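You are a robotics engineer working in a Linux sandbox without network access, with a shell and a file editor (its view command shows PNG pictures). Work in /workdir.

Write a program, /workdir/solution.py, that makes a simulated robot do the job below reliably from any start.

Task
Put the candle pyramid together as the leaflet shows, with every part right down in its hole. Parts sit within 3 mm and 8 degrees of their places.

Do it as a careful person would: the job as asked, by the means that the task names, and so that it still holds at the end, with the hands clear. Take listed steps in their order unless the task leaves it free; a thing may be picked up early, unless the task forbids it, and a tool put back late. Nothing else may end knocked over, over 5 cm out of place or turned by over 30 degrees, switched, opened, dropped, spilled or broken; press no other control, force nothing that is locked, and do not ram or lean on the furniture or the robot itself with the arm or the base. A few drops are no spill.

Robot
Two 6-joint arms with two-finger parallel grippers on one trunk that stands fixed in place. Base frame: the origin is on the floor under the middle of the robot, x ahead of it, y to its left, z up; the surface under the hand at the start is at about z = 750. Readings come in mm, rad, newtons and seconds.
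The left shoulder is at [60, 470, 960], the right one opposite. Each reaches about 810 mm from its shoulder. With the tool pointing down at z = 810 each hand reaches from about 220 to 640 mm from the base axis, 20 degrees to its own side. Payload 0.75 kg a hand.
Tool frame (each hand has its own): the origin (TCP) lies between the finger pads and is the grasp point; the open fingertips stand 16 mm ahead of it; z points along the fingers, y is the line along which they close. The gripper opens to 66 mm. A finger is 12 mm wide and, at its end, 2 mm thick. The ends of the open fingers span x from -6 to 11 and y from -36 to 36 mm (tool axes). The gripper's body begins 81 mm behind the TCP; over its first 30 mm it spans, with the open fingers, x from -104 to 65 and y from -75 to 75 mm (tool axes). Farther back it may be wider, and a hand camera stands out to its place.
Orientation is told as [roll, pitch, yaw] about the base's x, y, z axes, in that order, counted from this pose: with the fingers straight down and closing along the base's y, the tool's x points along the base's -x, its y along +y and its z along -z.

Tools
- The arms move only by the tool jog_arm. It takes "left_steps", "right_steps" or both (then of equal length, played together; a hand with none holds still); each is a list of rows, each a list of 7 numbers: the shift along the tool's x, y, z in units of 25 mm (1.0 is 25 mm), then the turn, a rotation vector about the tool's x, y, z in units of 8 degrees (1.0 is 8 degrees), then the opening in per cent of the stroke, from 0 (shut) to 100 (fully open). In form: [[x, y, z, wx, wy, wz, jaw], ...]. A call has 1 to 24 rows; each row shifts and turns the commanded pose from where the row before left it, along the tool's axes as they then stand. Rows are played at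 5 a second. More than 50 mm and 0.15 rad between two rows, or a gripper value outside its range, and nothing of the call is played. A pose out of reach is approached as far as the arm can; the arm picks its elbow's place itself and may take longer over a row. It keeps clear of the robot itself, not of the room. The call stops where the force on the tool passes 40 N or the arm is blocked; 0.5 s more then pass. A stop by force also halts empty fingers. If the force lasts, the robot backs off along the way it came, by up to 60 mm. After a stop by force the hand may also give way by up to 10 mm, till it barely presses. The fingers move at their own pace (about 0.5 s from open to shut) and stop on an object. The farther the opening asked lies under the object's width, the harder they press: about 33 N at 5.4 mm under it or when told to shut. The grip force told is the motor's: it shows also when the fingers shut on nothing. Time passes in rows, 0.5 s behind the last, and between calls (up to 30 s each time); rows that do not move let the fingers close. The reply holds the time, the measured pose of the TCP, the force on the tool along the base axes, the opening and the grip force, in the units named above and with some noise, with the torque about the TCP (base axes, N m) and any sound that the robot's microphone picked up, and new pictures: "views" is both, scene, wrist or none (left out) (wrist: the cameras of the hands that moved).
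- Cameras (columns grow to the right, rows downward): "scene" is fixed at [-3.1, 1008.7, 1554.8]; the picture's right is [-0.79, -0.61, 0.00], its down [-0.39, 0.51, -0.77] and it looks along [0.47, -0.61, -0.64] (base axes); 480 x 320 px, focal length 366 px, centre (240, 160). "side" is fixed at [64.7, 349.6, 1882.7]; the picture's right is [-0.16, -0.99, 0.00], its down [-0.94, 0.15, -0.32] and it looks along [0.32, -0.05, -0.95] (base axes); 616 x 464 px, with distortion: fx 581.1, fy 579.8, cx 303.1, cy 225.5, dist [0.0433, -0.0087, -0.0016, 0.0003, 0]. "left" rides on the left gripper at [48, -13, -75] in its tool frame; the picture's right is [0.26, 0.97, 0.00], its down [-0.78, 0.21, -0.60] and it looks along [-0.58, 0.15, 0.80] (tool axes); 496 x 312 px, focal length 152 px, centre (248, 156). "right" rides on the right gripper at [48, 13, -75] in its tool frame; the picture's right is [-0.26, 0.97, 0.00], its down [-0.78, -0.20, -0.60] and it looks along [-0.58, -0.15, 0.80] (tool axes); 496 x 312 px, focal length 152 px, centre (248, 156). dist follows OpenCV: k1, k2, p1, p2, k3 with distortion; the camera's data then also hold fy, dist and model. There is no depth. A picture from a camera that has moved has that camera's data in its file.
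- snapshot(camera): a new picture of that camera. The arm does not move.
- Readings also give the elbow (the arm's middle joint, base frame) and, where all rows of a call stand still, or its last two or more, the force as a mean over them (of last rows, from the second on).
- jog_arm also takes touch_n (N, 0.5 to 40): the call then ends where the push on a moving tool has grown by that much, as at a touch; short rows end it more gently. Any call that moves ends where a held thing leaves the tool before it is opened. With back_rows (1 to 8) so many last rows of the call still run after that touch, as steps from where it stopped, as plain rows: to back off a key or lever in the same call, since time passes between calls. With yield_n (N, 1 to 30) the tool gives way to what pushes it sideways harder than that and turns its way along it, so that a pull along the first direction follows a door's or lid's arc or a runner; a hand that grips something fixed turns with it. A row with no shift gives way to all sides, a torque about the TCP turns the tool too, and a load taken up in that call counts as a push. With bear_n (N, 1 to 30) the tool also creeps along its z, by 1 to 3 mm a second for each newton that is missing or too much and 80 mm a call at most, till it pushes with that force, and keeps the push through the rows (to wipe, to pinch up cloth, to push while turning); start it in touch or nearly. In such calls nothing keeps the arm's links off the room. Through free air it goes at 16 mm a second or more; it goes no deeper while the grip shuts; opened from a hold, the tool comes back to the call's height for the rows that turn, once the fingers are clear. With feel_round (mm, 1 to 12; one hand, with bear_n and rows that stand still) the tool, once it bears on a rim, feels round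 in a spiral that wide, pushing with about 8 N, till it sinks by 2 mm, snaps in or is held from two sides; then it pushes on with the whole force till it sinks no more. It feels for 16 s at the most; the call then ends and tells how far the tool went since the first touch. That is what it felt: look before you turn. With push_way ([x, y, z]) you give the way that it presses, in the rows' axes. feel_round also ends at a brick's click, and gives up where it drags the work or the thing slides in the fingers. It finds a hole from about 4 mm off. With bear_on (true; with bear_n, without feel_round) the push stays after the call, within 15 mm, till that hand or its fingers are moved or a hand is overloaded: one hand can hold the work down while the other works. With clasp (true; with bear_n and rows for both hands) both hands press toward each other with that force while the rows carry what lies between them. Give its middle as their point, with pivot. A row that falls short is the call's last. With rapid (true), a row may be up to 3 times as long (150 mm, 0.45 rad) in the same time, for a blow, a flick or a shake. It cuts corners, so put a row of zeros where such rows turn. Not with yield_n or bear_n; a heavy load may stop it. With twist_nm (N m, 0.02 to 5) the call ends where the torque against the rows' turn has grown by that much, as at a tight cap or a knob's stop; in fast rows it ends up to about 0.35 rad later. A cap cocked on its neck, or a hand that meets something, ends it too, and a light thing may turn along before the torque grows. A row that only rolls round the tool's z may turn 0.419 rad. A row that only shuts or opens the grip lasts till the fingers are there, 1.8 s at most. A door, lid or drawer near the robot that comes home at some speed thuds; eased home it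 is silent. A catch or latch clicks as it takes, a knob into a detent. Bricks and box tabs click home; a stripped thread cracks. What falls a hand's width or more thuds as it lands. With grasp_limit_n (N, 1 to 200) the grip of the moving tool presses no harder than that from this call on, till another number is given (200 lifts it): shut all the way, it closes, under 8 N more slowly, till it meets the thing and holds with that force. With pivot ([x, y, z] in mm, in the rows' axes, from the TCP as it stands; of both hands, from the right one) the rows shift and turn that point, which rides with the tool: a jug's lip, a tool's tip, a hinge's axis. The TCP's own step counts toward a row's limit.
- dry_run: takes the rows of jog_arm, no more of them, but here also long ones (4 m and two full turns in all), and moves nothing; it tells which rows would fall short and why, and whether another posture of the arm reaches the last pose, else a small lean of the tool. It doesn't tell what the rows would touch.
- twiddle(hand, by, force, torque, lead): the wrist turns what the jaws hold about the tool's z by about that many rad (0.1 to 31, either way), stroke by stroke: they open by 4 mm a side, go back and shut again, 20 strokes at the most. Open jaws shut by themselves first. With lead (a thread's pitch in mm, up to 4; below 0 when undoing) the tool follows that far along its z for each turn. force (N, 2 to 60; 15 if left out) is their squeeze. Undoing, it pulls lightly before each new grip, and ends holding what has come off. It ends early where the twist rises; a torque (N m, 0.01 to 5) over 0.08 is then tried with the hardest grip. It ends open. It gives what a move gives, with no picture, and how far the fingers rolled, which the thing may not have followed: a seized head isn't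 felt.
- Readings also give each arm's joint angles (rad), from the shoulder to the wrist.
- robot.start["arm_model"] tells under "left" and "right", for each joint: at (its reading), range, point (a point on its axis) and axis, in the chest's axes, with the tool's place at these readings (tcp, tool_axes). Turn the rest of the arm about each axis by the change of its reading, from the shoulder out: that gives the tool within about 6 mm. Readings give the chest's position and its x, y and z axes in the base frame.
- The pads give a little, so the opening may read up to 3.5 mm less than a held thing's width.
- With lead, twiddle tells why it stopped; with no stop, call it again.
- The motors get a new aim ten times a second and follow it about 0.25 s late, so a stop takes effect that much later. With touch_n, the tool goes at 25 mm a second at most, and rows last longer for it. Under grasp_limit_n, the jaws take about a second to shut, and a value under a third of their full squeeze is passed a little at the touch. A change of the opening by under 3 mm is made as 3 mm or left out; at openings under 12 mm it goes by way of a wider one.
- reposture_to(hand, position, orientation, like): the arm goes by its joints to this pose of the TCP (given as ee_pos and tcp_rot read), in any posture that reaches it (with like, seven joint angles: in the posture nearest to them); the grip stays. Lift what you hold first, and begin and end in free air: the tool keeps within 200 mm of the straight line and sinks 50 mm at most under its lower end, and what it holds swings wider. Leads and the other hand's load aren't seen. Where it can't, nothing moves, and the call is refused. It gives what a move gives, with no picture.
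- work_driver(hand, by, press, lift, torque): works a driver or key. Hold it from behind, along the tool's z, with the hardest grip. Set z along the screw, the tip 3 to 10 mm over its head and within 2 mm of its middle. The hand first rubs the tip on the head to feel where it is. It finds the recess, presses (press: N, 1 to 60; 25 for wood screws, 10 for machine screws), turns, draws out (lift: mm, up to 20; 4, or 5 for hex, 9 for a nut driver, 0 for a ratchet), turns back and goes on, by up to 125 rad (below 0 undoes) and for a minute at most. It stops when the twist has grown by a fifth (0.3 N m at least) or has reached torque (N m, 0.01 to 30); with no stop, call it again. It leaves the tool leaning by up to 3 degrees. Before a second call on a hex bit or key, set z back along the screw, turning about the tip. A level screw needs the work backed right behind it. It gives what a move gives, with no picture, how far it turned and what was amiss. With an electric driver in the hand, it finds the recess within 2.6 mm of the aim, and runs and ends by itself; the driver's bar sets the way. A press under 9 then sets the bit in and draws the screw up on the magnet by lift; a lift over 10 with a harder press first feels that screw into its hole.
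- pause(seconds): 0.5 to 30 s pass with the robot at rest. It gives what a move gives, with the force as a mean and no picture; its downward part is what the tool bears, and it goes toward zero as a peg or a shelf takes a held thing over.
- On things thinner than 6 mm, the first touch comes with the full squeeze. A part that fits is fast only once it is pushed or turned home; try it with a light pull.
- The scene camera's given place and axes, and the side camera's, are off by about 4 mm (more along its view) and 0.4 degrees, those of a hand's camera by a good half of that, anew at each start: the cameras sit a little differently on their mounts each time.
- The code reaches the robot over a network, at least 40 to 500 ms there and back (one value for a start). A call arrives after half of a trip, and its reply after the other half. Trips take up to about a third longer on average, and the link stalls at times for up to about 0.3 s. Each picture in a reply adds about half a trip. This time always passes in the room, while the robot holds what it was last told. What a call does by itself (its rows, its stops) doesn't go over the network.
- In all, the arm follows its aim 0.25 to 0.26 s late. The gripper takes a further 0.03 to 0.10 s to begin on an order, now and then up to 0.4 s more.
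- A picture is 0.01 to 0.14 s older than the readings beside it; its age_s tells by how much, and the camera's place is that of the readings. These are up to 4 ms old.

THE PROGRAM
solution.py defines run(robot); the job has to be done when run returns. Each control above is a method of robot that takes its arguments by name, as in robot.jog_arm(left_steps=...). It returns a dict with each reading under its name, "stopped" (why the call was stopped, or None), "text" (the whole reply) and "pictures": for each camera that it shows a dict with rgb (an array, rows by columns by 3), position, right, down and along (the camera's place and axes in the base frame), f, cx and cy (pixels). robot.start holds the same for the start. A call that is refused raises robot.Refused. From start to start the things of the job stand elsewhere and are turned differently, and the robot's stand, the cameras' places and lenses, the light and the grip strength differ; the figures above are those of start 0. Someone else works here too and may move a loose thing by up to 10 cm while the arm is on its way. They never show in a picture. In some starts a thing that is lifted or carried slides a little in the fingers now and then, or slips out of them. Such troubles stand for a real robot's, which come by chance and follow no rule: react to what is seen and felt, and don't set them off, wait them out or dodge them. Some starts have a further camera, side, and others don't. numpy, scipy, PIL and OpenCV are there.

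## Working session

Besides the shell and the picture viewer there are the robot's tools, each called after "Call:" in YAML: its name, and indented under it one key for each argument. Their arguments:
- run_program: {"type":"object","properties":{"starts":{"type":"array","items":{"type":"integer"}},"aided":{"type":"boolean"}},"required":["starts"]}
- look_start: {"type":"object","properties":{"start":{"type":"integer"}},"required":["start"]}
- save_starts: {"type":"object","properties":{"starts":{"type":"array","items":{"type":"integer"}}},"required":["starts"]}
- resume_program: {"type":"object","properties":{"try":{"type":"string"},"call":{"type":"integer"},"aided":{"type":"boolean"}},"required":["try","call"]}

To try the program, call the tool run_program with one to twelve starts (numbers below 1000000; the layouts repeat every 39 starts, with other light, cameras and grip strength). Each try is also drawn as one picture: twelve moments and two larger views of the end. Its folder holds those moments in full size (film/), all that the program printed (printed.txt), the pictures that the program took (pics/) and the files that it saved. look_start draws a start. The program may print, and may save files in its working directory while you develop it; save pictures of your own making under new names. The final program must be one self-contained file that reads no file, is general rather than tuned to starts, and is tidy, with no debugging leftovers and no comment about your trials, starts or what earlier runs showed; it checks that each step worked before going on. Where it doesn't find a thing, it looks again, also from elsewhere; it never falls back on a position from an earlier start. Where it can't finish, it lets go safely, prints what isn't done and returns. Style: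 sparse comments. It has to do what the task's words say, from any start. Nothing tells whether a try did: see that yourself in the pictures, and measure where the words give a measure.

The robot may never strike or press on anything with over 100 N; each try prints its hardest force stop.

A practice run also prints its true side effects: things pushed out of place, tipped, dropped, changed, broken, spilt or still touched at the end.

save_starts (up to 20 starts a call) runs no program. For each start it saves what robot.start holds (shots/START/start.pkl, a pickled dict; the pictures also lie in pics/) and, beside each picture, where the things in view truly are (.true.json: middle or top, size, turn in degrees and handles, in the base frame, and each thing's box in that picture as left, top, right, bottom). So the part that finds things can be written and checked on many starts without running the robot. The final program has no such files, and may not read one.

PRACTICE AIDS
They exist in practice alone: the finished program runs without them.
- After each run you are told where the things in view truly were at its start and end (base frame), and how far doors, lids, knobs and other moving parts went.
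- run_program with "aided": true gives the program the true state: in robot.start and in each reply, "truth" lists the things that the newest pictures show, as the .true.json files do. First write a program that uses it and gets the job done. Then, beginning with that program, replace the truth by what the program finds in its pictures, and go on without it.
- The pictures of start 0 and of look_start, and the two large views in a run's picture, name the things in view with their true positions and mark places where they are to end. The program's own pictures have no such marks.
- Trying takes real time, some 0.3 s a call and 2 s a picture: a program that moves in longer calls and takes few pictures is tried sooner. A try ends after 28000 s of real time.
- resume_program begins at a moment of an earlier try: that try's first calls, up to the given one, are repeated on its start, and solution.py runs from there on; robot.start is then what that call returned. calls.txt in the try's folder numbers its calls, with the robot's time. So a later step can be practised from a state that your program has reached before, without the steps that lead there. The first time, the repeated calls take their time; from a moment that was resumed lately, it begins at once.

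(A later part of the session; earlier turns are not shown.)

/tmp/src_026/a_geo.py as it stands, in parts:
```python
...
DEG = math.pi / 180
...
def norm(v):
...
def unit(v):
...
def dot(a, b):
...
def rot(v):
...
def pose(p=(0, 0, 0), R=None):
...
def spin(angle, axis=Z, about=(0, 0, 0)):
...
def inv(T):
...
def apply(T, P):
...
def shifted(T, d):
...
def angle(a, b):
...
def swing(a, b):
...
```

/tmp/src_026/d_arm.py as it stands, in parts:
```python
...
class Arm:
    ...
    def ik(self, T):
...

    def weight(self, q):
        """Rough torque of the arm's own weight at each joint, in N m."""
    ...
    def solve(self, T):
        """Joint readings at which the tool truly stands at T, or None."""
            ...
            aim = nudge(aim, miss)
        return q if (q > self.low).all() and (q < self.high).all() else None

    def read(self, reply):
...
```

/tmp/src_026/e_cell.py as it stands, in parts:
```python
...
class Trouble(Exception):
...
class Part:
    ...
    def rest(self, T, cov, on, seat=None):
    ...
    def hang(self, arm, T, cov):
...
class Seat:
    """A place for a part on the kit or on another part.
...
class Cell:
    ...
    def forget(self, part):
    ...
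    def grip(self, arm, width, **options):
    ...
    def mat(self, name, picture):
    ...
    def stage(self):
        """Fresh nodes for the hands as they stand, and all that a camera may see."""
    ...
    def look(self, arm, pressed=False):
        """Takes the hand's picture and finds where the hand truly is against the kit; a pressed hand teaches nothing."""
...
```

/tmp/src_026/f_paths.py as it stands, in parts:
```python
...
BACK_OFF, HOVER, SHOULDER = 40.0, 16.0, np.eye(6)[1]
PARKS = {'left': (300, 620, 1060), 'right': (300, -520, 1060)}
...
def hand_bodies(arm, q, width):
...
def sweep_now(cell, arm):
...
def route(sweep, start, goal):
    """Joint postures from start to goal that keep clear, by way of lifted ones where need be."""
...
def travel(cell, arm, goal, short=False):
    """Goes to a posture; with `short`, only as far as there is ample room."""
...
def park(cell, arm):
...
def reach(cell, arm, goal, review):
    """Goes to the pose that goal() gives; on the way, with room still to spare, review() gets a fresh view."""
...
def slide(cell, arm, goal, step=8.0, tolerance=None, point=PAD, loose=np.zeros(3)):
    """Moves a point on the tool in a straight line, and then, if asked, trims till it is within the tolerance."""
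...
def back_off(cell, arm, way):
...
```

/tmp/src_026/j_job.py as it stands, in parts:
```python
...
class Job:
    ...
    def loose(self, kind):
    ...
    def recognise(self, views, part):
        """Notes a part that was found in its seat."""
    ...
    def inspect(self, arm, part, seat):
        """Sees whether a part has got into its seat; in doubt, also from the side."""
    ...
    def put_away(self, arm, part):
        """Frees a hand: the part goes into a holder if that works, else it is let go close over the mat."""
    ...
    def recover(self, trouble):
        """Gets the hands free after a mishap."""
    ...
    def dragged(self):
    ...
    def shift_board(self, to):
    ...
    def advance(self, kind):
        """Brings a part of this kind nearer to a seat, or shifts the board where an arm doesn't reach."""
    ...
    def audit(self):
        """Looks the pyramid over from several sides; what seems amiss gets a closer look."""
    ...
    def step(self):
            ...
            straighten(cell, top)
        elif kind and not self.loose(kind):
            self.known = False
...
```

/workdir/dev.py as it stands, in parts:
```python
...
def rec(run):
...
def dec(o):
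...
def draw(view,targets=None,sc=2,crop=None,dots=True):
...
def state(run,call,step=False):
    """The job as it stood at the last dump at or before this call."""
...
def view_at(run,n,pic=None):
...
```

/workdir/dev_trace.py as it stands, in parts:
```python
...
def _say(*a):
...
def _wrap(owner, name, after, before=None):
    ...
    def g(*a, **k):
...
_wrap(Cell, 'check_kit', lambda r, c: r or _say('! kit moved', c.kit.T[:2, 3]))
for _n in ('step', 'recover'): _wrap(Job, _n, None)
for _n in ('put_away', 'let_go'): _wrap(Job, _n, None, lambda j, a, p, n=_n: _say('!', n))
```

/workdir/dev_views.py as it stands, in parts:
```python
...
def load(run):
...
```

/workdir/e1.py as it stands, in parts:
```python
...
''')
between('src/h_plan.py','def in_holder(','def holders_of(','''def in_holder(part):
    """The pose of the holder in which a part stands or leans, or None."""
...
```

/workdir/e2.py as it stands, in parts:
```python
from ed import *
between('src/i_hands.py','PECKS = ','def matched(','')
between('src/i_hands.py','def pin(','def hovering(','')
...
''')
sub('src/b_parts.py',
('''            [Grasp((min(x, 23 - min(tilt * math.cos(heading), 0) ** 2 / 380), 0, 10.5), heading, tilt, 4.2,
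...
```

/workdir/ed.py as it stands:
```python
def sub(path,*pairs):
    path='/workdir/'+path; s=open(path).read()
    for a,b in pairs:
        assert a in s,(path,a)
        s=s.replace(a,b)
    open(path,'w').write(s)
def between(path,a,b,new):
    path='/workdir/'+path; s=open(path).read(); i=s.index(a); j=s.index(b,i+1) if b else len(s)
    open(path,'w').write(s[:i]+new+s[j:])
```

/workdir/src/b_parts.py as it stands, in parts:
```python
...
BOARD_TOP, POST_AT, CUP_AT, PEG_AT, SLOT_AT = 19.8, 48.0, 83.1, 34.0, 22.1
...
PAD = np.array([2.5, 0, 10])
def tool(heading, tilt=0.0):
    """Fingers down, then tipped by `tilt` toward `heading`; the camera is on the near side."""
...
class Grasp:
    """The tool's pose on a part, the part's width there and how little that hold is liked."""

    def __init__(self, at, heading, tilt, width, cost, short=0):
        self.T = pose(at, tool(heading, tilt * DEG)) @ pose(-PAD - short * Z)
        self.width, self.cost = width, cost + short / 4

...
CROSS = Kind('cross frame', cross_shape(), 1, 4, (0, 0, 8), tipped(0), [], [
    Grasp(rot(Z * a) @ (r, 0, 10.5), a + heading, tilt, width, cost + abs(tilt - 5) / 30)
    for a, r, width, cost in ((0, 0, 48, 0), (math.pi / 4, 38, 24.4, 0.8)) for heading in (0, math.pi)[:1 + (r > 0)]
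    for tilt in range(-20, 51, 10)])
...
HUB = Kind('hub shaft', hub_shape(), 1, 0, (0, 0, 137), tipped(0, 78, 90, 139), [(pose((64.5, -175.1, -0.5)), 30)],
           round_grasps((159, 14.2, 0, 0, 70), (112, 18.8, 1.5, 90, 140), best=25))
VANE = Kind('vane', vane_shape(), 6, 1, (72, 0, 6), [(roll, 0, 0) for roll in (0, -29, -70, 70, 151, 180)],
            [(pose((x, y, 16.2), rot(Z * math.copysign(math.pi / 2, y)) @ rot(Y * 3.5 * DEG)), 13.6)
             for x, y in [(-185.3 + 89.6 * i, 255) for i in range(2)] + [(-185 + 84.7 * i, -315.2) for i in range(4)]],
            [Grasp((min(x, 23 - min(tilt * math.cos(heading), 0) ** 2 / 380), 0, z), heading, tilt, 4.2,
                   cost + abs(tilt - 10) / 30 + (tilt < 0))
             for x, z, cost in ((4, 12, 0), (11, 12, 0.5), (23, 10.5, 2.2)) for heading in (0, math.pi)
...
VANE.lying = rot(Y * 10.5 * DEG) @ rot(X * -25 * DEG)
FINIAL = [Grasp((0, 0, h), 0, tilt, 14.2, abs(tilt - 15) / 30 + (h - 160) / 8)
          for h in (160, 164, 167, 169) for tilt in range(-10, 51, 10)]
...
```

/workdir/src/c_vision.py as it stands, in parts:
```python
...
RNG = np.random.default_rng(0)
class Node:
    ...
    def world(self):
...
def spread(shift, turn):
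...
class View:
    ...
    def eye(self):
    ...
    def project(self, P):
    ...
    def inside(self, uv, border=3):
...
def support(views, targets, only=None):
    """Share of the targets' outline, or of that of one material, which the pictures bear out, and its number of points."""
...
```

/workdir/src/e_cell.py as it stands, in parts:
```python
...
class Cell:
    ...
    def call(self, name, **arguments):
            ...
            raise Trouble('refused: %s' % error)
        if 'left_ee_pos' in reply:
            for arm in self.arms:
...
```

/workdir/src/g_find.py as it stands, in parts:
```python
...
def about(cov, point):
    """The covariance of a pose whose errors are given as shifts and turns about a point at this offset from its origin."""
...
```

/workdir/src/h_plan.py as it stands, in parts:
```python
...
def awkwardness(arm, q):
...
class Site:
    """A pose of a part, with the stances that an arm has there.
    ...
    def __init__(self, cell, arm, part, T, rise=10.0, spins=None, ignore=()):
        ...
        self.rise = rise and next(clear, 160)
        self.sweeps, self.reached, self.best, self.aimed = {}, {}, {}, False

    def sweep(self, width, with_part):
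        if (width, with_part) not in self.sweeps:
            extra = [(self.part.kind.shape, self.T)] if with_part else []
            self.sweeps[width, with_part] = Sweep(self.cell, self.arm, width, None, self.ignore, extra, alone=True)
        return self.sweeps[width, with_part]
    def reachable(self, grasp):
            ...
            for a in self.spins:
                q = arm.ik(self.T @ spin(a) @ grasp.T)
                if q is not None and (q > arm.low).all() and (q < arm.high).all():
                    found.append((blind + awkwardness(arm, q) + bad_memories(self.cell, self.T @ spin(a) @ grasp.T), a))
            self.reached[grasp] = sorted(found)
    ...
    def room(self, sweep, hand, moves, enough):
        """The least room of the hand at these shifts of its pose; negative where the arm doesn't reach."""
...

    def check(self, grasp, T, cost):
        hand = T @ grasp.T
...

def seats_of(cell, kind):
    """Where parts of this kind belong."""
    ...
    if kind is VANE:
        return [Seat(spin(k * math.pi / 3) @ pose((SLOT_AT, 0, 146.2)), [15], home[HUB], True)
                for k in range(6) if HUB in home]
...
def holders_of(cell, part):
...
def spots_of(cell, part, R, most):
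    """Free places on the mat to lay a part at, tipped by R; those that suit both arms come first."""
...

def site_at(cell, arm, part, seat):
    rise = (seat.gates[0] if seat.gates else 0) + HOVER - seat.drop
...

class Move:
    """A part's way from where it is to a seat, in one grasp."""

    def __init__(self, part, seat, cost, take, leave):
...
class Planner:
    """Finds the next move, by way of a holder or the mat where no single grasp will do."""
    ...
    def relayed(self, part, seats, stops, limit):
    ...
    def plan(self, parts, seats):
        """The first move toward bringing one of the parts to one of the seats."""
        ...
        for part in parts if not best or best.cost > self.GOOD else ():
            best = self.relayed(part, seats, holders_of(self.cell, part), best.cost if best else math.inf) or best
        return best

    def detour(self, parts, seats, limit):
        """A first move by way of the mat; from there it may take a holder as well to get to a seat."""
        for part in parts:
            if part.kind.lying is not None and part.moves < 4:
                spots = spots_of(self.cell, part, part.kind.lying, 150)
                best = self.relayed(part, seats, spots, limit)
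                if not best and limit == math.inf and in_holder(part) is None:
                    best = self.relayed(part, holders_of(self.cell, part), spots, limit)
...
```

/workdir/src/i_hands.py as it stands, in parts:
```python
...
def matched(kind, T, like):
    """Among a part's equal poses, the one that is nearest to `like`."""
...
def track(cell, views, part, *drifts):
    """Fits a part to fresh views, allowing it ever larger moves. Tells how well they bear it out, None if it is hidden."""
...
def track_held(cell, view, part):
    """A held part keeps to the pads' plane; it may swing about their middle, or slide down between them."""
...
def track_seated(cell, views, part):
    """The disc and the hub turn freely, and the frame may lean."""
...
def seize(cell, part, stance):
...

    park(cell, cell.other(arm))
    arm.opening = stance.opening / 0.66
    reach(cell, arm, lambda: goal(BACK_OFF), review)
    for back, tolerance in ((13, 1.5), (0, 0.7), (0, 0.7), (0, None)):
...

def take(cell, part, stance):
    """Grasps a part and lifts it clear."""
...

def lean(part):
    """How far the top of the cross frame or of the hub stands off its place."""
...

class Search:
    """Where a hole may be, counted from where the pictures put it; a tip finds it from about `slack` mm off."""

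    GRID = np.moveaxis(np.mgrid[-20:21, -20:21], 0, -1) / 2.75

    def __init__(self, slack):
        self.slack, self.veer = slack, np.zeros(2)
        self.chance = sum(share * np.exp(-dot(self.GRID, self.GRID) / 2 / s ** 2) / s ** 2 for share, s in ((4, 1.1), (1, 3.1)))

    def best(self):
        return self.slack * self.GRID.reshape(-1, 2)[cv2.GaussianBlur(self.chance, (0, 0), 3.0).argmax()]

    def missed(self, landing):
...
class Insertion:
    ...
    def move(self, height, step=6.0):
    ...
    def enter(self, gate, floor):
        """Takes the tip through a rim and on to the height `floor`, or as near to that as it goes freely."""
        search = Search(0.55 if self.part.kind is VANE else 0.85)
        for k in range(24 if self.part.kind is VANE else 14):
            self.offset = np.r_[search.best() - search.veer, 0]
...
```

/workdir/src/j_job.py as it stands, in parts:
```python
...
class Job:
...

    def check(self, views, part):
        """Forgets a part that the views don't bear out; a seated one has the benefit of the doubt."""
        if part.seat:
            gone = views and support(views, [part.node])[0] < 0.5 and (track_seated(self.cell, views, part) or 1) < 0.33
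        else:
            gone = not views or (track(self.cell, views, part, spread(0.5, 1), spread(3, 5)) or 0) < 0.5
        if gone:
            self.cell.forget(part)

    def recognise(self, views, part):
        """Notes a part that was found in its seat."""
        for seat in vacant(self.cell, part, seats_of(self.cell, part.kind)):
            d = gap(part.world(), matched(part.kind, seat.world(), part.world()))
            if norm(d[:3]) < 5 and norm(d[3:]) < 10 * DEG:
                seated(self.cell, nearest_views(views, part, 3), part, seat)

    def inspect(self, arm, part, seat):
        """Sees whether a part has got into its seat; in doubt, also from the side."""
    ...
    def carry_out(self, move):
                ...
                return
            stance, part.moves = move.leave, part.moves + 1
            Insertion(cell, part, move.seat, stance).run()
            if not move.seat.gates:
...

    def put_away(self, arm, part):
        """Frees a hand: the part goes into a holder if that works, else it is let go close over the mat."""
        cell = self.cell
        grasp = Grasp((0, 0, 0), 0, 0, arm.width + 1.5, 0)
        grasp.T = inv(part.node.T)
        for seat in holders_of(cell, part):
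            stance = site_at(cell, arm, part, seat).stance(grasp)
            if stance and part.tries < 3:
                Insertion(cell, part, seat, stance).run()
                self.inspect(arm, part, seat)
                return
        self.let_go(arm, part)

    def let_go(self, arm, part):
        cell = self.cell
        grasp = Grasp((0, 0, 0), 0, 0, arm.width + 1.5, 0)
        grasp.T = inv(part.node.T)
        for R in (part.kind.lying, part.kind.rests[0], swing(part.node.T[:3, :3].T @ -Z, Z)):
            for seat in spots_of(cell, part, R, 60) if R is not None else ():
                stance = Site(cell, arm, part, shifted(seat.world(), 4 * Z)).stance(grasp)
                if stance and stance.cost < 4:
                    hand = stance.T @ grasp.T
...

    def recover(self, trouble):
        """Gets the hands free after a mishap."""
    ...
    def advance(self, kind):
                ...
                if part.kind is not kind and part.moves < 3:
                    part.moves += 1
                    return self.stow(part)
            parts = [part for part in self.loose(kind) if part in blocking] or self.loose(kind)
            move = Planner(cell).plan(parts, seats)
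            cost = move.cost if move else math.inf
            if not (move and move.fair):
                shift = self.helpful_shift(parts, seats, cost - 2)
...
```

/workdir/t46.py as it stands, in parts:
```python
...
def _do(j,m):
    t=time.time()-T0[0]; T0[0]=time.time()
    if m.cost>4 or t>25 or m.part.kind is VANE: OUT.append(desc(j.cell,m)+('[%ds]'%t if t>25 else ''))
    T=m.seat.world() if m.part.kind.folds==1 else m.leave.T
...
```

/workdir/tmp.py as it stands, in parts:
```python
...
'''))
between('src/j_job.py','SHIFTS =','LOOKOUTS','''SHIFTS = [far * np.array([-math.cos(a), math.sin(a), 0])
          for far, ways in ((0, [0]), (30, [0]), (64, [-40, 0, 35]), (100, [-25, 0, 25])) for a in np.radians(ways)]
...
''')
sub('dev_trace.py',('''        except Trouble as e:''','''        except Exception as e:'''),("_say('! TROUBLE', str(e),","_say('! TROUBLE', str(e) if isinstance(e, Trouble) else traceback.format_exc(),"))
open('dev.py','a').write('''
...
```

```bash
cd /workdir && cat > e3.py <<'EOF'
from ed import *
between('src/i_hands.py','class Search:','    def best(','''class Search:
    """Where a hole may be, counted from where the pictures put it; a tip finds it from about `slack` mm off."""

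    GRID = np.moveaxis(np.mgrid[-20:21, -20:21], 0, -1) / 2.75

    def __init__(self, slack, sight):
        self.slack, self.veer = slack, np.zeros(2)
        square = dot(self.GRID, self.GRID) - 0.5 * (self.GRID @ sight[:2]) ** 2
        self.chance = sum(share * np.exp(-square / 2 / s ** 2) / s ** 2 for share, s in ((4, 1.0), (1, 3.0)))

''')
sub('src/i_hands.py',
('''        search = Search(0.55 if self.part.kind is VANE else 0.85)
''','''        search = Search(0.55 if self.part.kind is VANE else 0.85, unit(self.seat.world()[:3, 3] - self.view.eye()))
'''))
sub('src/h_plan.py',("pose((SLOT_AT, 0, 146.2))","pose((SLOT_AT + 0.25, 0, 146.2))"))
EOF
python e3.py && cat > t72.py <<'EOF'
exec(open('t55lib.py').read())
s=Search(0.55,unit((0.6,0,-0.8)))
seq=[]
for k in range(24):
    b=s.best(); seq.append(b); s.missed(b)
print(np.round(seq,1).tolist())
for base in eval(sys.argv[1]):
    t=time.time(); j=late(base,range(6)); j.checked=True; print(base,', '.join(job(j)),'| %ds'%(time.time()-t),flush=True)
EOF
sed -i "s/    if m.cost>4 or t>25 or m.part.kind is VANE: OUT.append(desc(j.cell,m)+/    if m.cost>4 or t>25 or m.part.kind is VANE: OUT.append(desc(j.cell,m)+('x%d'%round(apply(m.take.grasp.T,PAD)[0]))*(m.part.kind is VANE)+/" t46.py
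(python t72.py "[(525,340),(575,140)]" > o1.txt 2>&1 &); python t72.py "[(525,240),(575,240)]"; sleep 20; tail -2 o1.txt
```

```text
[[0.0, 0.0], [0.0, 0.0], [0.0, 0.0], [-0.6, 0.0], [0.8, 0.0], [0.0, -0.8], [0.0, 1.0], [-1.2, 0.0], [1.0, 0.2], [0.6, -1.0], [-0.8, 1.0], [-1.0, -1.0], [1.0, 1.0], [1.6, -0.6], [-1.6, 0.4], [-0.2, -1.6], [0.2, 1.6], [2.0, 0.6], [-1.8, -0.8], [1.2, -1.6], [-1.4, 1.6], [1.4, 2.0], [-1.2, -2.0], [-2.6, 0.4]]
(525, 240) vane 1.3(4/0)x4, vane 1.4(4/0)x4, vane 3.0(16/20)x4, vane 5.1(26/30)x4, vaneR>h 6.3(14/10)x4, vane 2.8(10/10)x4, DRAG[-69.   0.]l(-170,-135)>[459. 229.] -2, vaneR>h 5.0(14/10)x4, vane 1.7(10/10)x4, DRAG[46.  8.]l(-170,-135)>[498. 238.] 0 | 16s
(575, 240) vane 1.4(4/0)x4, vane 2.6(16/20)x4, vane 4.2(26/30)x4, vaneR>h 7.2(4/0)x4, vane 4.0(30/30)x4, vaneR>h 10.4(24/20)x4, T-40(1.2), vane 3.6(20/20)x4[27s], DRAG[-52.   0.]l(-170,-135)>[526. 232.] -2, DRAG[-56.   8.]l(-165,170)>[474. 244.] 1, vaneR>h 8.1(24/20)x4, vane 3.1(10/10)x4, DRAG[41. -2.]l(-165,170)>[500. 236.] -3, DRAG[55.  5.]l(-170,-135)>[550. 243.] -0 | 62s
[[0.0, 0.0], [0.0, 0.0], [0.0, 0.0], [-0.6, 0.0], [0.8, 0.0], [0.0, -0.8], [0.0, 1.0], [-1.2, 0.0], [1.0, 0.2], [0.6, -1.0], [-0.8, 1.0], [-1.0, -1.0], [1.0, 1.0], [1.6, -0.6], [-1.6, 0.4], [-0.2, -1.6], [0.2, 1.6], [2.0, 0.6], [-1.8, -0.8], [1.2, -1.6], [-1.4, 1.6], [1.4, 2.0], [-1.2, -2.0], [-2.6, 0.4]]
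(525, 340) vane 1.2(4/0)x4, vane 1.4(4/0)x4, vane 1.4(4/0)x4, vane 1.9(6/10)x4, vane 4.5(26/30)x4, DRAG[-57.  37.]l(-165,170)>[479. 385.] 3, DRAG[-23. -45.]l(-85,-245)>[460. 335.] 1, DRAG[ 11. -36.]l(-165,170)>[466. 303.] 2, vaneR>h 9.3(44/40)x11, vane 1.4(0/0)x4, DRAG[42. 27.]l(-165,170)>[498. 317.] -1, DRAG[10. 12.]l(-85,-245)>[510. 330.] -1 | 27s
```

```bash
cd /workdir && cat > e4.py <<'EOF'
from ed import *
sub('src/i_hands.py',("cv2.GaussianBlur(self.chance, (0, 0), 3.0)","cv2.GaussianBlur(self.chance, (0, 0), 2.5)"))
sub('src/b_parts.py',
('''    def __init__(self, at, heading, tilt, width, cost, short=0):
        self.T = pose(at, tool(heading, tilt * DEG)) @ pose(-PAD - short * Z)
''','''    def __init__(self, at, heading, tilt, width, cost, short=0, roll=0):
        self.T = pose(at, rot(X * roll * DEG) @ tool(heading, tilt * DEG)) @ pose(-PAD - short * Z)
'''),
('''FINIAL = [''','''UPTURNED = [Grasp(at, heading, tilt, width, abs(tilt - 10) / 30, roll=roll)
            for at, width, roll in (((0, 0, -10), 4.2, 180), ((27, -3, 6.3), 12.6, 90), ((27, 3, 6.3), 12.6, -90))
            for heading in (0, math.pi) for tilt in range(-30, 51, 10)]
FINIAL = ['''))
sub('src/h_plan.py',
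('''        self.sweeps, self.reached, self.best, self.aimed = {}, {}, {}, False
''','''        self.sweeps, self.reached, self.best, self.aimed, self.extra = {}, {}, {}, False, []
'''),
('''            extra = [(self.part.kind.shape, self.T)] if with_part else []
''','''            extra = self.extra + [(self.part.kind.shape, self.T)] * with_part
'''),
('''                q = arm.ik(self.T @ spin(a) @ grasp.T)
                if q is not None and (q > arm.low).all() and (q < arm.high).all():
''','''                q = arm.ik(self.T @ spin(a) @ grasp.T)
                if arm.allows(q):
'''),
('''def seats_of(''','''def meeting(cell, part):
    """The holding arm's posture and the other arm's stance for passing a part from hand to hand."""
    giver, taker, found = part.arm, cell.other(part.arm), []
    for _ in range(2500):
        T = pose(RNG.uniform((330, -150, 880), (520, 150, 1080)), rot(unit(RNG.normal(size=3)) * math.pi * RNG.random() ** 0.4))
        q = giver.ik(T @ inv(part.node.T))
        for grasp in part.kind.grasps if giver.allows(q) and awkwardness(giver, q) < 1.5 else ():
            other = taker.ik(T @ grasp.T) if grasp.cost < 1.3 else None
            if taker.allows(other):
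                found.append((awkwardness(giver, q) + awkwardness(taker, other) + grasp.cost + T[2, 3] / 150, len(found), q, grasp))
    sweep = sweep_now(cell, giver)
    for _, _, q, grasp in sorted(found)[:400]:
        if sweep.room(q, enough=25.0) > 24:
            site = Site(cell, taker, part, giver.hand(q) @ part.node.T, 0)
            site.extra = hand_bodies(giver, q, giver.width)
            stance = site.stance(grasp)
            if stance and stance.cost < 3:
                return q, stance
    raise Trouble('the hands have no place to meet')


def seats_of('''),
('''class Move:
    """A part's way from where it is to a seat, in one grasp."""
''','''class Move:
    """A part's way from where it is to a seat, in one grasp; with no stance to leave it in, to the other hand."""
'''),
('''            best = self.relayed(part, seats, holders_of(self.cell, part), best.cost if best else math.inf) or best
        return best
''','''            best = self.relayed(part, seats, holders_of(self.cell, part), best.cost if best else math.inf) or best
        return best or self.rescue(parts)

    def rescue(self, parts):
        """A vane on its back or side is picked up as it lies."""
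        stances = [(stance.cost + grasp.cost + 3, part, stance) for part in parts if part.kind is VANE and part.node.T[2, 2] < 0.6
                   for arm in self.cell.arms for grasp in UPTURNED for stance in [self.site(arm, part, None).stance(grasp)] if stance]
        cost, part, stance = min(stances, key=lambda s: s[0], default=(0, None, None))
        return part and Move(part, Seat(part.node.T, [], self.cell.kit), cost, stance, None)
'''))
sub('src/d_arm.py',
('''        return q if (q > self.low).all() and (q < self.high).all() else None
''','''        return q if self.allows(q) else None
'''),
('''    def weight(self, q):''','''    def allows(self, q):
        return q is not None and (q > self.low).all() and (q < self.high).all()

    def weight(self, q):'''))
sub('src/i_hands.py',
('''    park(cell, cell.other(arm))
    arm.opening = stance.opening / 0.66
''','''    if not part.arm:
        park(cell, cell.other(arm))
    arm.opening = stance.opening / 0.66
'''))
between('src/i_hands.py','def take(','def lean(','''def note_held(part, stance):
    T = inv(stance.arm.hand()) @ part.world()
    pinched = apply(matched(part.kind, T, inv(stance.grasp.T)) @ stance.grasp.T, PAD)
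    T = shifted(T, -Y * pinched[1])
    part.hang(stance.arm, T, about(spread((0.8, 0.3, 0.6), 2), PAD - T[:3, 3]))


def take(cell, part, stance):
    """Grasps a part and lifts it clear."""
    if not seize(cell, part, stance):
        return False
    note_held(part, stance)
    slide(cell, stance.arm, shifted(stance.arm.hand(), Z * stance.rise), 5.0)
    track_held(cell, cell.look(stance.arm), part)
    return True


def hand_over(cell, part):
    """Passes a held part on to the other hand."""
    giver, before = part.arm, (part.node.T, part.cov)
    q, stance = meeting(cell, part)
    travel(cell, giver, q)
    cell.look(giver)
    part.cov = about(spread(7, 3), PAD - part.node.T[:3, 3])
    try:
        for _ in range(3):
            stance.T = part.world()
            if seize(cell, part, stance):
                note_held(part, stance)
                break
        else:
            raise Trouble('the hands do not meet')
    finally:
        if part.arm is giver:
            part.hang(giver, *before)
    cell.grip(giver, giver.width + 10)
    back_off(cell, giver, -giver.hand()[:3, 2])
    park(cell, giver)
    track_held(cell, cell.look(part.arm), part)


''')
sub('src/j_job.py',
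('''            stance, part.moves = move.leave, part.moves + 1
''','''            part.moves += 1
            if not move.leave:
                hand_over(cell, part)
                return self.put_away(part.arm, part)
            stance = move.leave
'''))
between('src/j_job.py','    def put_away(','    def recover(','''    def put_away(self, arm, part):
        """Frees a hand: the part goes into a holder if that works, else it is let go close over the mat."""
        for seat in holders_of(self.cell, part) if part.tries < 3 else ():
            stance = site_at(self.cell, arm, part, seat).stance(grasp_as_held(part))
            if stance:
                Insertion(self.cell, part, seat, stance).run()
                self.inspect(arm, part, seat)
                return
        self.let_go(arm, part)

    def let_go(self, arm, part):
        cell = self.cell
        hand, rise, opening, way = lay_down(cell, part)
        reach(cell, arm, lambda: shifted(hand, Z * rise), lambda view: None)
        slide(cell, arm, hand, 4.0)
        cell.grip(arm, opening)
        cell.forget(part)
        self.known = False
        back_off(cell, arm, way)

''')
sub('src/h_plan.py',
('''def site_at(''','''def grasp_as_held(part):
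    grasp = Grasp((0, 0, 0), 0, 0, part.arm.width + 1.5, 0)
    grasp.T = inv(part.node.T)
    return grasp


def lay_down(cell, part):
    """The hand's pose for leaving a held part on the mat, the height to come from, the opening and the way back."""
    arm, grasp = part.arm, grasp_as_held(part)
    for R in (part.kind.lying, part.kind.rests[0], swing(part.node.T[:3, :3].T @ -Z, Z)):
        for seat in spots_of(cell, part, R, 60) if R is not None else ():
            stance = Site(cell, arm, part, shifted(seat.world(), 4 * Z)).stance(grasp)
            if stance and stance.cost < 4:
                return stance.T @ grasp.T, stance.rise, stance.opening, stance.way
    sweep, found = sweep_now(cell, arm), []
    for x, y, heading, tilt in itertools.product(range(-180, 50, 40), range(-400, 400, 40), range(-90, 91, 45), (0, 30)):
        R = tool(heading * DEG, tilt * DEG)
        hand = pose(apply(cell.kit.T, (x, y, 6 - ((sweep.points @ R[2]) - sweep.margins).min())), R)
        low, high = arm.solve(hand), arm.solve(shifted(hand, 25 * Z))
        if low is not None and high is not None and sweep.room(low) > 3:
            found.append((awkwardness(arm, low) - sweep.room(high, enough=30.0) / 10 - x / 100, len(found), hand))
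    if not found:
        raise Trouble('there is no place for the %s' % part.kind.name)
    return min(found)[2], 25, min(arm.width + 15, 66), Z


def site_at('''))
between('src/j_job.py','    def check(','    def recognise(','''    def check(self, views, part):
        """Forgets a part that the views don't bear out; a seated one first gets a closer look."""
        cell = self.cell
        if not part.seat:
            gone = not views or (track(cell, views, part, spread(0.5, 1), spread(3, 5)) or 0) < 0.5
        else:
            score = views and support(views, [part.node])[0] < 0.65 and track_seated(cell, views, part) or 1
            gone = score < 0.33
            if 0.33 <= score < 0.65:
                try:
                    self.inspect(cell.left, part, part.seat)
                except Lost as lost:
                    gone = lost.part is part
        if gone:
            cell.forget(part)

''')
EOF
python e4.py && grep -n "checked\|audits" src/j_job.py t46.py t55lib.py
```

```text
src/j_job.py:17:        self.known = self.stowed = self.checked = False
src/j_job.py:18:        self.surveys = self.drags = self.audits = self.nudges = self.turns = 0
src/j_job.py:271:        views, self.audits = [view for view in views if view.sure], self.audits + 1
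src/j_job.py:298:            self.checked = False
src/j_job.py:301:            self.checked = False
src/j_job.py:303:        elif not self.checked and self.audits < 4:
src/j_job.py:304:            self.checked = True
t46.py:9:    j.known=j.checked=True; j.audits=9
```

```bash
cd /workdir && cat > e5.py <<'EOF'
from ed import *
between('src/j_job.py','    def check(','    def recognise(','''    def check(self, views, part):
        """Forgets a part that the views don't bear out; a seated one has the benefit of the doubt and a closer look."""
        cell, gone = self.cell, False
        if not part.seat:
            gone = not views or (track(cell, views, part, spread(0.5, 1), spread(3, 5)) or 0) < 0.5
        elif views and support(views, [part.node])[0] < 0.65:
            score = track_seated(cell, views, part) or 1
            gone = score < 0.33
            if 0.33 <= score < 0.65:
                try:
                    self.inspect(cell.left, part, part.seat)
                except Lost as lost:
                    gone = lost.part is part
        if gone:
            cell.forget(part)

''')
between('src/j_job.py','        elif kind and not self.loose(kind):','        else:\n            return False','''        elif not kind and norm(self.dragged()) > 42 and self.drags < 20:
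            self.checked = False
            self.shift_board(20 * unit(self.dragged()))
        elif kind in (CROSS, HUB, None) and not self.checked and self.audits < 9:
            self.checked = True
            self.audit()
        elif kind and not self.loose(kind):
            self.known = False
            raise Trouble('a %s is missing' % kind.name)
        elif kind:
            self.advance(kind)
''')
sub('src/j_job.py',
('''            stance = move.leave
''','''            stance, self.checked = move.leave, self.checked and not move.seat.final
'''))
sub('dev_trace.py',
("for _n in ('step', 'recover')","_wrap(_G, 'hand_over', lambda r, c, p: _say('== handed over', _S[-1]), lambda c, p: _say('== hand over'))\n_wrap(Insertion, 'approach', None, lambda i: hasattr(i, 'view') and _say('! approach again'))\n_wrap(Job, 'inspect', None, lambda j, a, p, s: p.seat and _say('! closer look', p.kind.name, _S[-1]))\nfor _n in ('step', 'recover')"))
EOF
python e5.py && cat > t73.py <<'EOF'
exec(open('dev.py').read())
j=state('026_start51',int(sys.argv[1]),True); c=j.cell
for a in c.arms: a.q=a.solve(pose(PARKS[a.side],tool(0)))
print(c.kit.T[:3,3])
def test(p):
    t=time.time(); m=Planner(c).plan([p],holders_of(c,p) or seats_of(c,VANE))
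    if not m: return print('no move')
    s=m.take; print('cost %.1f'%m.cost,s.arm.side,'leave',m.leave is not None,'at',apply(s.grasp.T,PAD),'tool tilt %d'%(180-angle((s.T@s.grasp.T)[:3,2],Z)/DEG),'open',s.opening,'%.0fs'%(time.time()-t),end=' ')
    if m.leave: return print()
    keep=p.world(); g=s.arm; q0=g.q; g.q=g.solve(shifted(s.T@s.grasp.T,Z*s.rise)); g.width=s.grasp.width; c.stage(); p.hang(g,inv(s.grasp.T),None); t=time.time()
    try:
        q,st=meeting(c,p); print('| meet',st.T[:3,3].round(),'q',(q/DEG).round(),'taker',(st.arm.solve(st.T@st.grasp.T)/DEG).round(),'c %.1f'%st.cost,apply(st.grasp.T,PAD),st.opening,'%.0fs'%(time.time()-t),end=' ')
        sw=sweep_now(c,g); w=route(sw,g.q,q); g.q=q; w2=route(sweep_now(c,st.arm),st.arm.q,st.arm.solve(shifted(st.T@st.grasp.T,st.way*BACK_OFF))); print('routes',len(w),len(w2))
    except Trouble as e: print(e)
    g.q=q0; p.rest(keep,None,c.kit)
for p in j.loose(VANE):
    T=p.node.T
    if T[2,2]<0.6:
        print('vane',T[:3,3],'x axis',T[:3,0],'z axis',T[:3,2]); test(p)
        for x,y,turn,R in [(-150,100,a,rot(Y*b*DEG)@rot(X*r*DEG)) for r,b in ((151,0),(70,0),(-70,0)) for a in (0,90,200)]+[(-130,-190,30,rot(X*151*DEG)),(0,330,120,rot(X*151*DEG))]:
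            Q=rot(Z*turn*DEG)@R; U=pose((x,y,-(VANE.points@Q[2]).min())-Q@(50,0,0)*(1,1,0),Q); p.rest(c.kit.T@U,None,c.kit); print(x,y,turn,end=': '); test(p)
EOF
python t73.py 60
```

```text
[524.02 293.41 762.  ]
```

```bash
cd /workdir && python sm.py 026_start51 | cut -c1-500; python - <<'EOF'
exec(open('dev.py').read())
for n in (60,300,700,934):
    j=state('026_start51',n,True)
    print(n,j.cell.kit.T[:2,3],[(p.node.T[:3,3].round().tolist(),round(p.node.T[2,2],2)) for p in j.loose(VANE)])
EOF
```

```text
026_start51 
   29 == survey 19 seated 0
   hub>@29:2/1 snow@74:2/1 fir@105:2/1 snow@140:2/1 post@177:2/1 post@214:3/1 post@259:5/1 post@317:2/1 cros@357:3/1 cand@398:2/1 cand@440:2/2s cand@482:3/1 cand@529:2/1 hub@562:3/2 vane@618:6/6ss 
   697 ! unsure look 0
   697 ! NOT SEATED vane [1.2,-0.9,4.7] t 6 s 0.66
   697 ! TROUBLE the vane is not right down in step>advance>carry_out
   vane@699:0/0 
   720 ! TROUBLE the vane is not where it was in take>track_held
   724 ! let_go
   732 ! forget vane
   756 == survey 19 seated 13
   vane@756:3/1 vane@795:2/1 vane@826:2/1 vaneR>@857:2/1 vane@893:2/1 
   934 == drag [-54,-41.1,0] from [524,293.4]
   957 == dragged [462.2,253.1] 1.32
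   vaneR>@957:1/0 vane@988:2/1 
   1033 ! TROUBLE there is no way to bring a vane to its place in step>advance
   1057 ! forget vane
   1070 ! forget vane
   1072 == survey 19 seated 18
   1072 ! TROUBLE there is no way to bring a vane to its place in step>advance
   1111 == survey 19 seated 18
   1111 ! TROUBLE there is no way to bring a vane to its place in step>advance
   1135 ! forget vane
   1148 ! forget vane
   1150 == survey 19 seated 18
   1150 ! TROUBLE there is no way to bring a vane to its place in step>advance
   1174 ! forget vane
   1190 == survey 18 seated 18
   1190 ! TROUBLE a vane is missing in step
  
60 [524.02 293.41] [([-96.0, 255.0, 16.0], np.float64(1.0)), ([-185.0, -316.0, 18.0], np.float64(1.0)), ([-100.0, -315.0, 18.0], np.float64(1.0)), ([-15.0, -316.0, 16.0], np.float64(1.0)), ([70.0, -315.0, 16.0], np.float64(1.0)), ([-256.0, 294.0, 0.0], np.float64(0.71))]
300 [524.02 293.41] [([-96.0, 255.0, 16.0], np.float64(1.0)), ([-185.0, -316.0, 18.0], np.float64(1.0)), ([-100.0, -315.0, 18.0], np.float64(1.0)), ([-15.0, -316.0, 16.0], np.float64(1.0)), ([70.0, -315.0, 16.0], np.float64(1.0)), ([-256.0, 294.0, 0.0], np.float64(0.71))]
700 [524.02 293.41] [([-96.0, 255.0, 16.0], np.float64(1.0)), ([24.0, 0.0, 151.0], np.float64(0.99)), ([-100.0, -316.0, 16.0], np.float64(1.0)), ([-15.0, -316.0, 16.0], np.float64(1.0)), ([70.0, -315.0, 16.0], np.float64(1.0)), ([-256.0, 294.0, 0.0], np.float64(0.71))]
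934 [524.02 293.41] [([69.0, -316.0, 16.0], np.float64(1.0)), ([-260.0, 295.0, -3.0], np.float64(0.35))]
```

```bash
cd /workdir && python - <<'EOF'
exec(open('dev.py').read())
f=open('runs/026_start51/rec.pkl','rb'); ims=[]
for n in range(760):
    name,k,o=pickle.load(f)
    if name=='snapshot' and k['camera']=='left' and (n<29 or 732<n<756):
        tr=[t for t in o['truth'] if 'vane' in t['name'] and t['centre'][0]<330 and t['centre'][1]>500]
        j,v=view_at('026_start51',n,dec(o)['pictures'])
        j2=state('026_start51',29 if n<100 else 756,True); p=[p for p in j2.loose(VANE) if p.node.T[0,3]<-240][0]
        uv,d=v.project(apply(p.world(),(45,0,6)))
        if v.inside(uv,20) and d<400:
            v.bodies.append(p.node); print(n,uv,d,tr[:1],p.node.T[:3,:3].round(2).tolist())
            u0,v0=np.clip(uv-(60,45),0,(376,222)).astype(int)
            ims.append(draw(v,[p.node],4,(u0,v0,u0+120,v0+90)))
cv2.imwrite('v/m.png',np.hstack(ims[:3])[:,:,::-1])
EOF
```

```text
6 [389.87  51.57] 337.7741061182528 [{'name': 'wooden vane', 'centre': [284.0, 632.0, 763.0], 'size': [112.0, 40.0, 33.0], 'yaw': 70.0, 'tilt': 44, 'foot_top_z': [737.0, 789.0]}] [[0.33, -0.67, -0.66], [0.94, 0.24, 0.23], [0.01, -0.7, 0.71]]
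12 [293.52  80.99] 289.2287355485483 [{'name': 'wooden vane', 'centre': [284.0, 632.0, 763.0], 'size': [112.0, 40.0, 33.0], 'yaw': 70.0, 'tilt': 44, 'foot_top_z': [737.0, 789.0]}] [[0.33, -0.67, -0.66], [0.94, 0.24, 0.23], [0.01, -0.7, 0.71]]
18 [403.73  57.06] 240.2663865851573 [{'name': 'wooden vane', 'centre': [284.0, 632.0, 763.0], 'size': [112.0, 40.0, 33.0], 'yaw': 70.0, 'tilt': 44, 'foot_top_z': [737.0, 789.0]}] [[0.33, -0.67, -0.66], [0.94, 0.24, 0.23], [0.01, -0.7, 0.71]]
739 [295.  88.] 302.75966039540924 [{'name': 'wooden vane', 'centre': [279.0, 632.0, 761.0], 'size': [112.0, 40.0, 33.0], 'yaw': 71.0, 'tilt': 74, 'foot_top_z': [732.0, 790.0]}] [[0.33, -0.31, -0.89], [0.94, 0.18, 0.28], [0.07, -0.94, 0.35]]
745 [414.78  54.07] 238.09484096228692 [{'name': 'wooden vane', 'centre': [279.0, 632.0, 761.0], 'size': [112.0, 40.0, 33.0], 'yaw': 71.0, 'tilt': 74, 'foot_top_z': [732.0, 790.0]}] [[0.33, -0.31, -0.89], [0.94, 0.18, 0.28], [0.07, -0.94, 0.35]]
```

View /workdir/v/m.png

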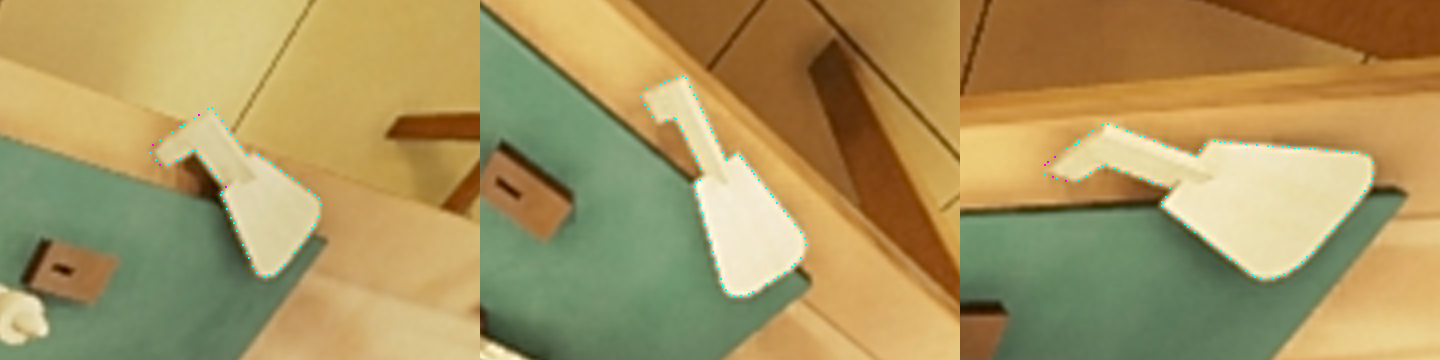

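```bash
cd /workdir && sed -i 's/if T\[2,2\]<0.6:/if T[2,2]<0.8:/' t73.py && (python t73.py 934 2>&1 | head -3 > o1.txt &) ; python t73.py 29; cat o1.txt
```

```text
[524.02 293.41 762.  ]
vane [-256.08  294.33    0.07] x axis [0.33 0.94 0.01] z axis [-0.66  0.23  0.71]
no move
-150 100 0: no move
-150 100 90: cost 4.8 left leave False at [  0.   0. -10.] tool tilt 30 open 24.2 0s | meet [ 397. -140.  973.] q [-70.  40.  76. 108.  34. -44.] taker [ 17.  44.  84.  87. 106. -28.] c 0.8 [ 4.  0. 12.] 24.2 0s routes 4 2
-150 100 200: cost 3.3 left leave False at [  0.   0. -10.] tool tilt 30 open 24.2 0s | meet [ 360. -129.  927.] q [-71.  42.  90. 136.  44.  41.] taker [21. 38. 88. 69. 97. 33.] c 0.8 [ 4.  0. 12.] 24.2 0s routes 4 2
-150 100 0: no move
-150 100 90: cost 4.1 left leave False at [27.   3.   6.3] tool tilt 22 open 32.6 0s | meet [444. -86. 889.] q [-49.  48.  54. -17.  43.  82.] taker [27. 42. 70. 52. 75. -9.] c 2.2 [ 4.  0. 12.] 12.2 1s routes 4 2
-150 100 200: cost 3.3 left leave False at [27.   3.   6.3] tool tilt 22 open 32.6 0s | meet [ 355. -125.  887.] q [-62.  40.  70.   4.  26.  88.] taker [ 28.  17. 114.  68.  51. -55.] c 1.3 [ 4.  0. 12.] 24.2 0s routes 4 2
-150 100 0: cost 3.7 left leave False at [27.  -3.   6.3] tool tilt 22 open 32.6 0s | meet [356.  32. 884.] q [ -36.   42.   77.  -59.   84. -139.] taker [ 60.  29.  83.  -0.  38. -85.] c 1.8 [ 4.  0. 12.] 17.2 1s routes 4 2
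-150 100 90: cost 3.7 left leave False at [27.  -3.   6.3] tool tilt 20 open 32.6 0s | meet [362.  87. 876.] q [-30.  37.  87. -57.  81.  55.] taker [ 70.  43.  63. -30.  51. -50.] c 2.5 [ 4.  0. 12.] 12.2 0s routes 4 2
-150 100 200: no move
-130 -190 30: cost 6.4 left leave False at [  0.   0. -10.] tool tilt 40 open 17.2 0s | meet [408.  83. 923.] q [ -32.   17.  117. -103.   37.  -20.] taker [ 45.  42.  91. 130.  50.   1.] c 1.5 [ 4.  0. 12.] 24.2 0s routes 4 2
0 330 120: no move
```

```bash
cd /workdir && python - <<'EOF'
from ed import *
between('src/h_plan.py','    def rescue(','    def detour(','''    def rescue(self, parts):
        """A vane on its back or its side is picked up as it lies."""
        best = None
        for part, arm, grasp in itertools.product(parts, self.cell.arms, UPTURNED):
            stance = part.kind is VANE and part.node.T[2, 2] < 0.85 and self.site(arm, part, None).stance(grasp)
            if stance and (best is None or stance.cost + grasp.cost + 3 < best.cost):
                best = Move(part, Seat(part.node.T, [], self.cell.kit), stance.cost + grasp.cost + 3, stance, None)
        return best

''')
s=open('t73.py').read(); i=s.index("        for x,y,turn,R in"); open('t74.py','w').write(s[:i]+'''
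        a=c.left; s=Site(c,a,p,p.world())
        for g in UPTURNED[18:]+VANE.grasps[:24:2]:
            q=a.ik(p.world()@g.T)
            if q is not None and (p.world()@g.T)[2,2]<-0.3: print(apply(g.T,PAD),'tilt %d'%(180-angle((p.world()@g.T)[:3,2],Z)/DEG),(q/DEG).round(),a.allows(q),'%.1f %.1f'%(s.sweep(g.width,False).room(q,p.world()@g.T),s.sweep(g.width+8,True).room(q,p.world()@g.T)))
print(a.low/DEG,a.high/DEG)
''')
EOF
python t74.py 29; python t74.py 934 | head -3
```

```text
[524.02 293.41 762.  ]
vane [-256.08  294.33    0.07] x axis [0.33 0.94 0.01] z axis [-0.66  0.23  0.71]
no move
[27.  -3.   6.3] tilt 52 [ 28.  43. 101.   7.  88. -59.] True -7.5 -7.5
[27.  -3.   6.3] tilt 48 [ 24.  40. 106.  13.  82. -62.] True -4.9 -4.9
[27.  -3.   6.3] tilt 46 [ 20.  37. 110.  19.  77. -67.] True -6.4 -6.4
[27.  -3.   6.3] tilt 45 [ 15.  34. 115.  26.  72. -73.] True -5.2 -5.2
[27.  -3.   6.3] tilt 46 [ 10.  33. 120.  33.  68. -80.] True -0.0 -2.5
[27.  -3.   6.3] tilt 48 [  5.  32. 125.  41.  65. -89.] True -4.8 -4.8
[27.  -3.   6.3] tilt 52 [  1.  32. 130.  50.  63. -99.] True -7.6 -7.6
[27.  -3.   6.3] tilt 57 [  -4.   34.  134.   59.   63. -110.] True -14.0 -14.0
[27.  -3.   6.3] tilt 63 [  -9.   37.  137.   68.   65. -122.] True -26.0 -26.0
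[27.  -3.   6.3] tilt 52 [ -0.  32. 130.  50.  63.  80.] True -4.6 -4.6
[27.  -3.   6.3] tilt 48 [  5.  32. 126.  41.  65.  90.] True -6.0 -6.0
[27.  -3.   6.3] tilt 46 [ 10.  32. 121.  33.  68.  99.] True -7.8 -7.8
[27.  -3.   6.3] tilt 45 [ 14.  34. 116.  25.  72. 107.] True -4.7 -4.7
[27.  -3.   6.3] tilt 46 [ 19.  36. 111.  18.  77. 113.] True -6.7 -6.7
[27.  -3.   6.3] tilt 48 [ 23.  39. 106.  12.  82. 117.] True -4.8 -4.8
[27.  -3.   6.3] tilt 52 [ 28.  42. 102.   7.  88. 121.] True -6.0 -6.0
[27.  -3.   6.3] tilt 57 [ 32.  46.  98.   2.  94. 123.] True -12.7 -12.7
[27.  -3.   6.3] tilt 62 [ 36.  50.  94.  -3.  99. 125.] True -24.7 -24.7
[ 4.  0. 12.] tilt 62 [ 61.  41. 117. -35.  80.  39.] True -24.4 -24.4
[ 4.  0. 12.] tilt 51 [ 66.  31. 132. -46.  63.  48.] True -11.3 -11.3
[ 4.  0. 12.] tilt 45 [ 69.  23. 147. -68.  48.  67.] True -24.5 -24.5
[ 4.  0. 12.] tilt 45 [  69.   21.  161. -108.   46.  104.] True -52.0 -52.0
[ 4.  0. 12.] tilt 52 [  57.   37.  171. -151.   76.  134.] True -61.3 -61.3
[ 4.  0. 12.] tilt 63 [  7.  60. 170. 150. 107. 103.] True -23.0 -23.0
[ 4.  0. 12.] tilt 63 [  3.  60. 170. 147. 105. -80.] True -25.8 -25.8
[ 4.  0. 12.] tilt 52 [  55.   39.  172. -153.   78.  -45.] True -65.0 -65.0
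[ 4.  0. 12.] tilt 45 [  69.   22.  162. -109.   47.  -75.] True -53.9 -53.9
[ 4.  0. 12.] tilt 45 [  69.   22.  148.  -68.   48. -112.] True -28.0 -28.0
[ 4.  0. 12.] tilt 51 [  66.   30.  133.  -46.   62. -132.] True -10.8 -10.8
[ 4.  0. 12.] tilt 62 [  62.   41.  118.  -35.   79. -141.] True -21.7 -21.7
[-170.42  -99.42    6.58 -170.42   11.46 -170.42] [170.42  65.42 173.42 170.42 121.42 170.42]
[524.02 293.41 762.  ]
vane [-260.15  294.91   -3.47] x axis [0.33 0.94 0.07] z axis [-0.89  0.28  0.35]
cost 5.6 left leave False at [27.  -3.   6.3] tool tilt 24 open 20.6 1s | meet [400. -96. 892.] q [-60.  40.  70.  -8.  29. 124.] taker [ 29.  25.  99.  58.  57. 142.] c 2.3 [ 4.  0. 12.] 17.2 1s routes 4 2
```

```bash
cd /workdir && ls -d runs/*start12 runs/*start51; python - <<'EOF'
exec(open('dev.py').read())
for r in glob.glob('runs/*start12')+['runs/026_start51']:
  if not os.path.exists(r+'/rec.pkl'): continue
  f=open(r+'/rec.pkl','rb'); last=None; print(r)
  for n in range(1000):
    try: name,k,o=pickle.load(f)
    except EOFError: break
    if name=='snapshot':
        tr=[t for t in o.get('truth',[]) if 'vane' in t['name'] and t['centre'][0]<330 and t['centre'][1]>600]
        if tr and tr[0].get('tilt')!=last: last=tr[0].get('tilt'); print((n,round(o.get('time',0)),tr[0]['centre'],last),end=' ')
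EOF
```

```text
runs/014_start12
runs/026_start51
runs/014_start12
(4, 0, [284.0, 632.0, 763.0], 44) runs/026_start51
(4, 0, [284.0, 632.0, 763.0], 44) (54, 0, [284.0, 632.0, 763.0], 45) (74, 0, [280.0, 632.0, 761.0], 75) (482, 0, [280.0, 632.0, 761.0], 74) (772, 0, [279.0, 632.0, 761.0], 73) (955, 0, [202.0, 713.0, 10.0], 147) 
```

```bash
cd /workdir && . ./trc.sh; trc 026_start51 29 76 | cut -c1-300; sed -n 50,76p runs/026_start51/calls.txt | cut -c1-110; python - <<'EOF'
exec(open('dev.py').read())
f=open('runs/026_start51/rec.pkl','rb')
for n in range(76):
    name,k,o=pickle.load(f)
    if n>=50:
        tr=[t for t in o.get('truth',[]) if 'vane' in t['name'] and t['centre'][0]<330 and t['centre'][1]>600]
        print(n,name,o.get('time'),np.round(o.get('left_ee_pos',0)),tr[0].get('tilt') if tr else '',o['text'][-80:].replace('\n',' ') if 'hear' in o.get('text','') or 'sound' in o.get('text','') else '',end=' | ')
EOF
```

```text
29 == survey 19 seated 0
29 == take hub shaft l [92,-223,34] tilt 90 g [-2,162] 40 tool 50 c 3.4 t 38 wall 101 18 base [0,0.1]
54 taken w 13.9 [0.8,0,-1.4,-0.1,0.8,0.1]
54 -- leave relay [65,-175,0] tool 40 c 0.9
61 o [-1.6,0.3,43] t 0.5; 66 o [0.4,0.2,34.8] t 0.5; 68 P [0,-0.6,22.9] t 0.3; 
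71 sunk [-0.8,0.2,-1]
74 seated hub shaft [0,-0.1,-0.8] t 2.8
74 == take snow disc l [-170,-135,0] tilt 1 g [0,40] 0 tool 1 c 0.3 t 113 wall 180 25 base [0,0.3]
50 79.6 s jog_arm
51 79.7 s snapshot
52 81.3 s jog_arm
53 82.9 s jog_arm
54 82.9 s snapshot
55 83.9 s reposture_to
56 89.6 s jog_arm
57 94.6 s jog_arm
58 94.7 s snapshot
59 95.6 s reposture_to
60 97.2 s jog_arm
61 97.3 s snapshot
62 99.1 s jog_arm
63 100.3 s jog_arm
64 101.5 s jog_arm
65 102.7 s jog_arm
66 102.8 s snapshot
67 104.5 s jog_arm
68 104.5 s snapshot
69 106.0 s jog_arm
70 107.4 s jog_arm
71 108.8 s jog_arm
72 110.3 s jog_arm
73 112.7 s jog_arm
74 112.8 s snapshot
75 118.8 s reposture_to
76 121.6 s jog_arm
50 jog_arm 79.6 [484. 182. 802.] 44  | 51 snapshot None 0 44  | 52 jog_arm 81.3 [484. 182. 802.] 45  | 53 jog_arm 82.9 [484. 182. 813.] 45  | 54 snapshot None 0 45  | 55 reposture_to 83.9 [484. 182. 813.] 45  | 56 jog_arm 89.6 [ 498.   40. 1025.] 45  | 57 jog_arm 94.6 [ 584.  121. 1007.] 45  | 58 snapshot None 0 45  | 59 reposture_to 95.6 [ 584.  120. 1007.] 45  | 60 jog_arm 97.2 [584. 122. 979.] 45  | 61 snapshot None 0 45  | 62 jog_arm 99.1 [584. 123. 969.] 45  | 63 jog_arm 100.3 [584. 122. 972.] 45  | 64 jog_arm 101.5 [584. 123. 971.] 45  | 65 jog_arm 102.7 [584. 123. 971.] 45  | 66 snapshot None 0 45  | 67 jog_arm 104.5 [584. 122. 960.] 45  | 68 snapshot None 0 45  | 69 jog_arm 106.0 [583. 122. 951.] 46  | 70 jog_arm 107.4 [583. 122. 942.] 75  | 71 jog_arm 108.8 [584. 122. 935.] 75  | 72 jog_arm 110.3 [583. 122. 936.] 75  | 73 jog_arm 112.7 [560. 134. 967.] 75  | 74 snapshot None 0 75  | 75 reposture_to 118.8 [560. 135. 967.] 75  | 
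```

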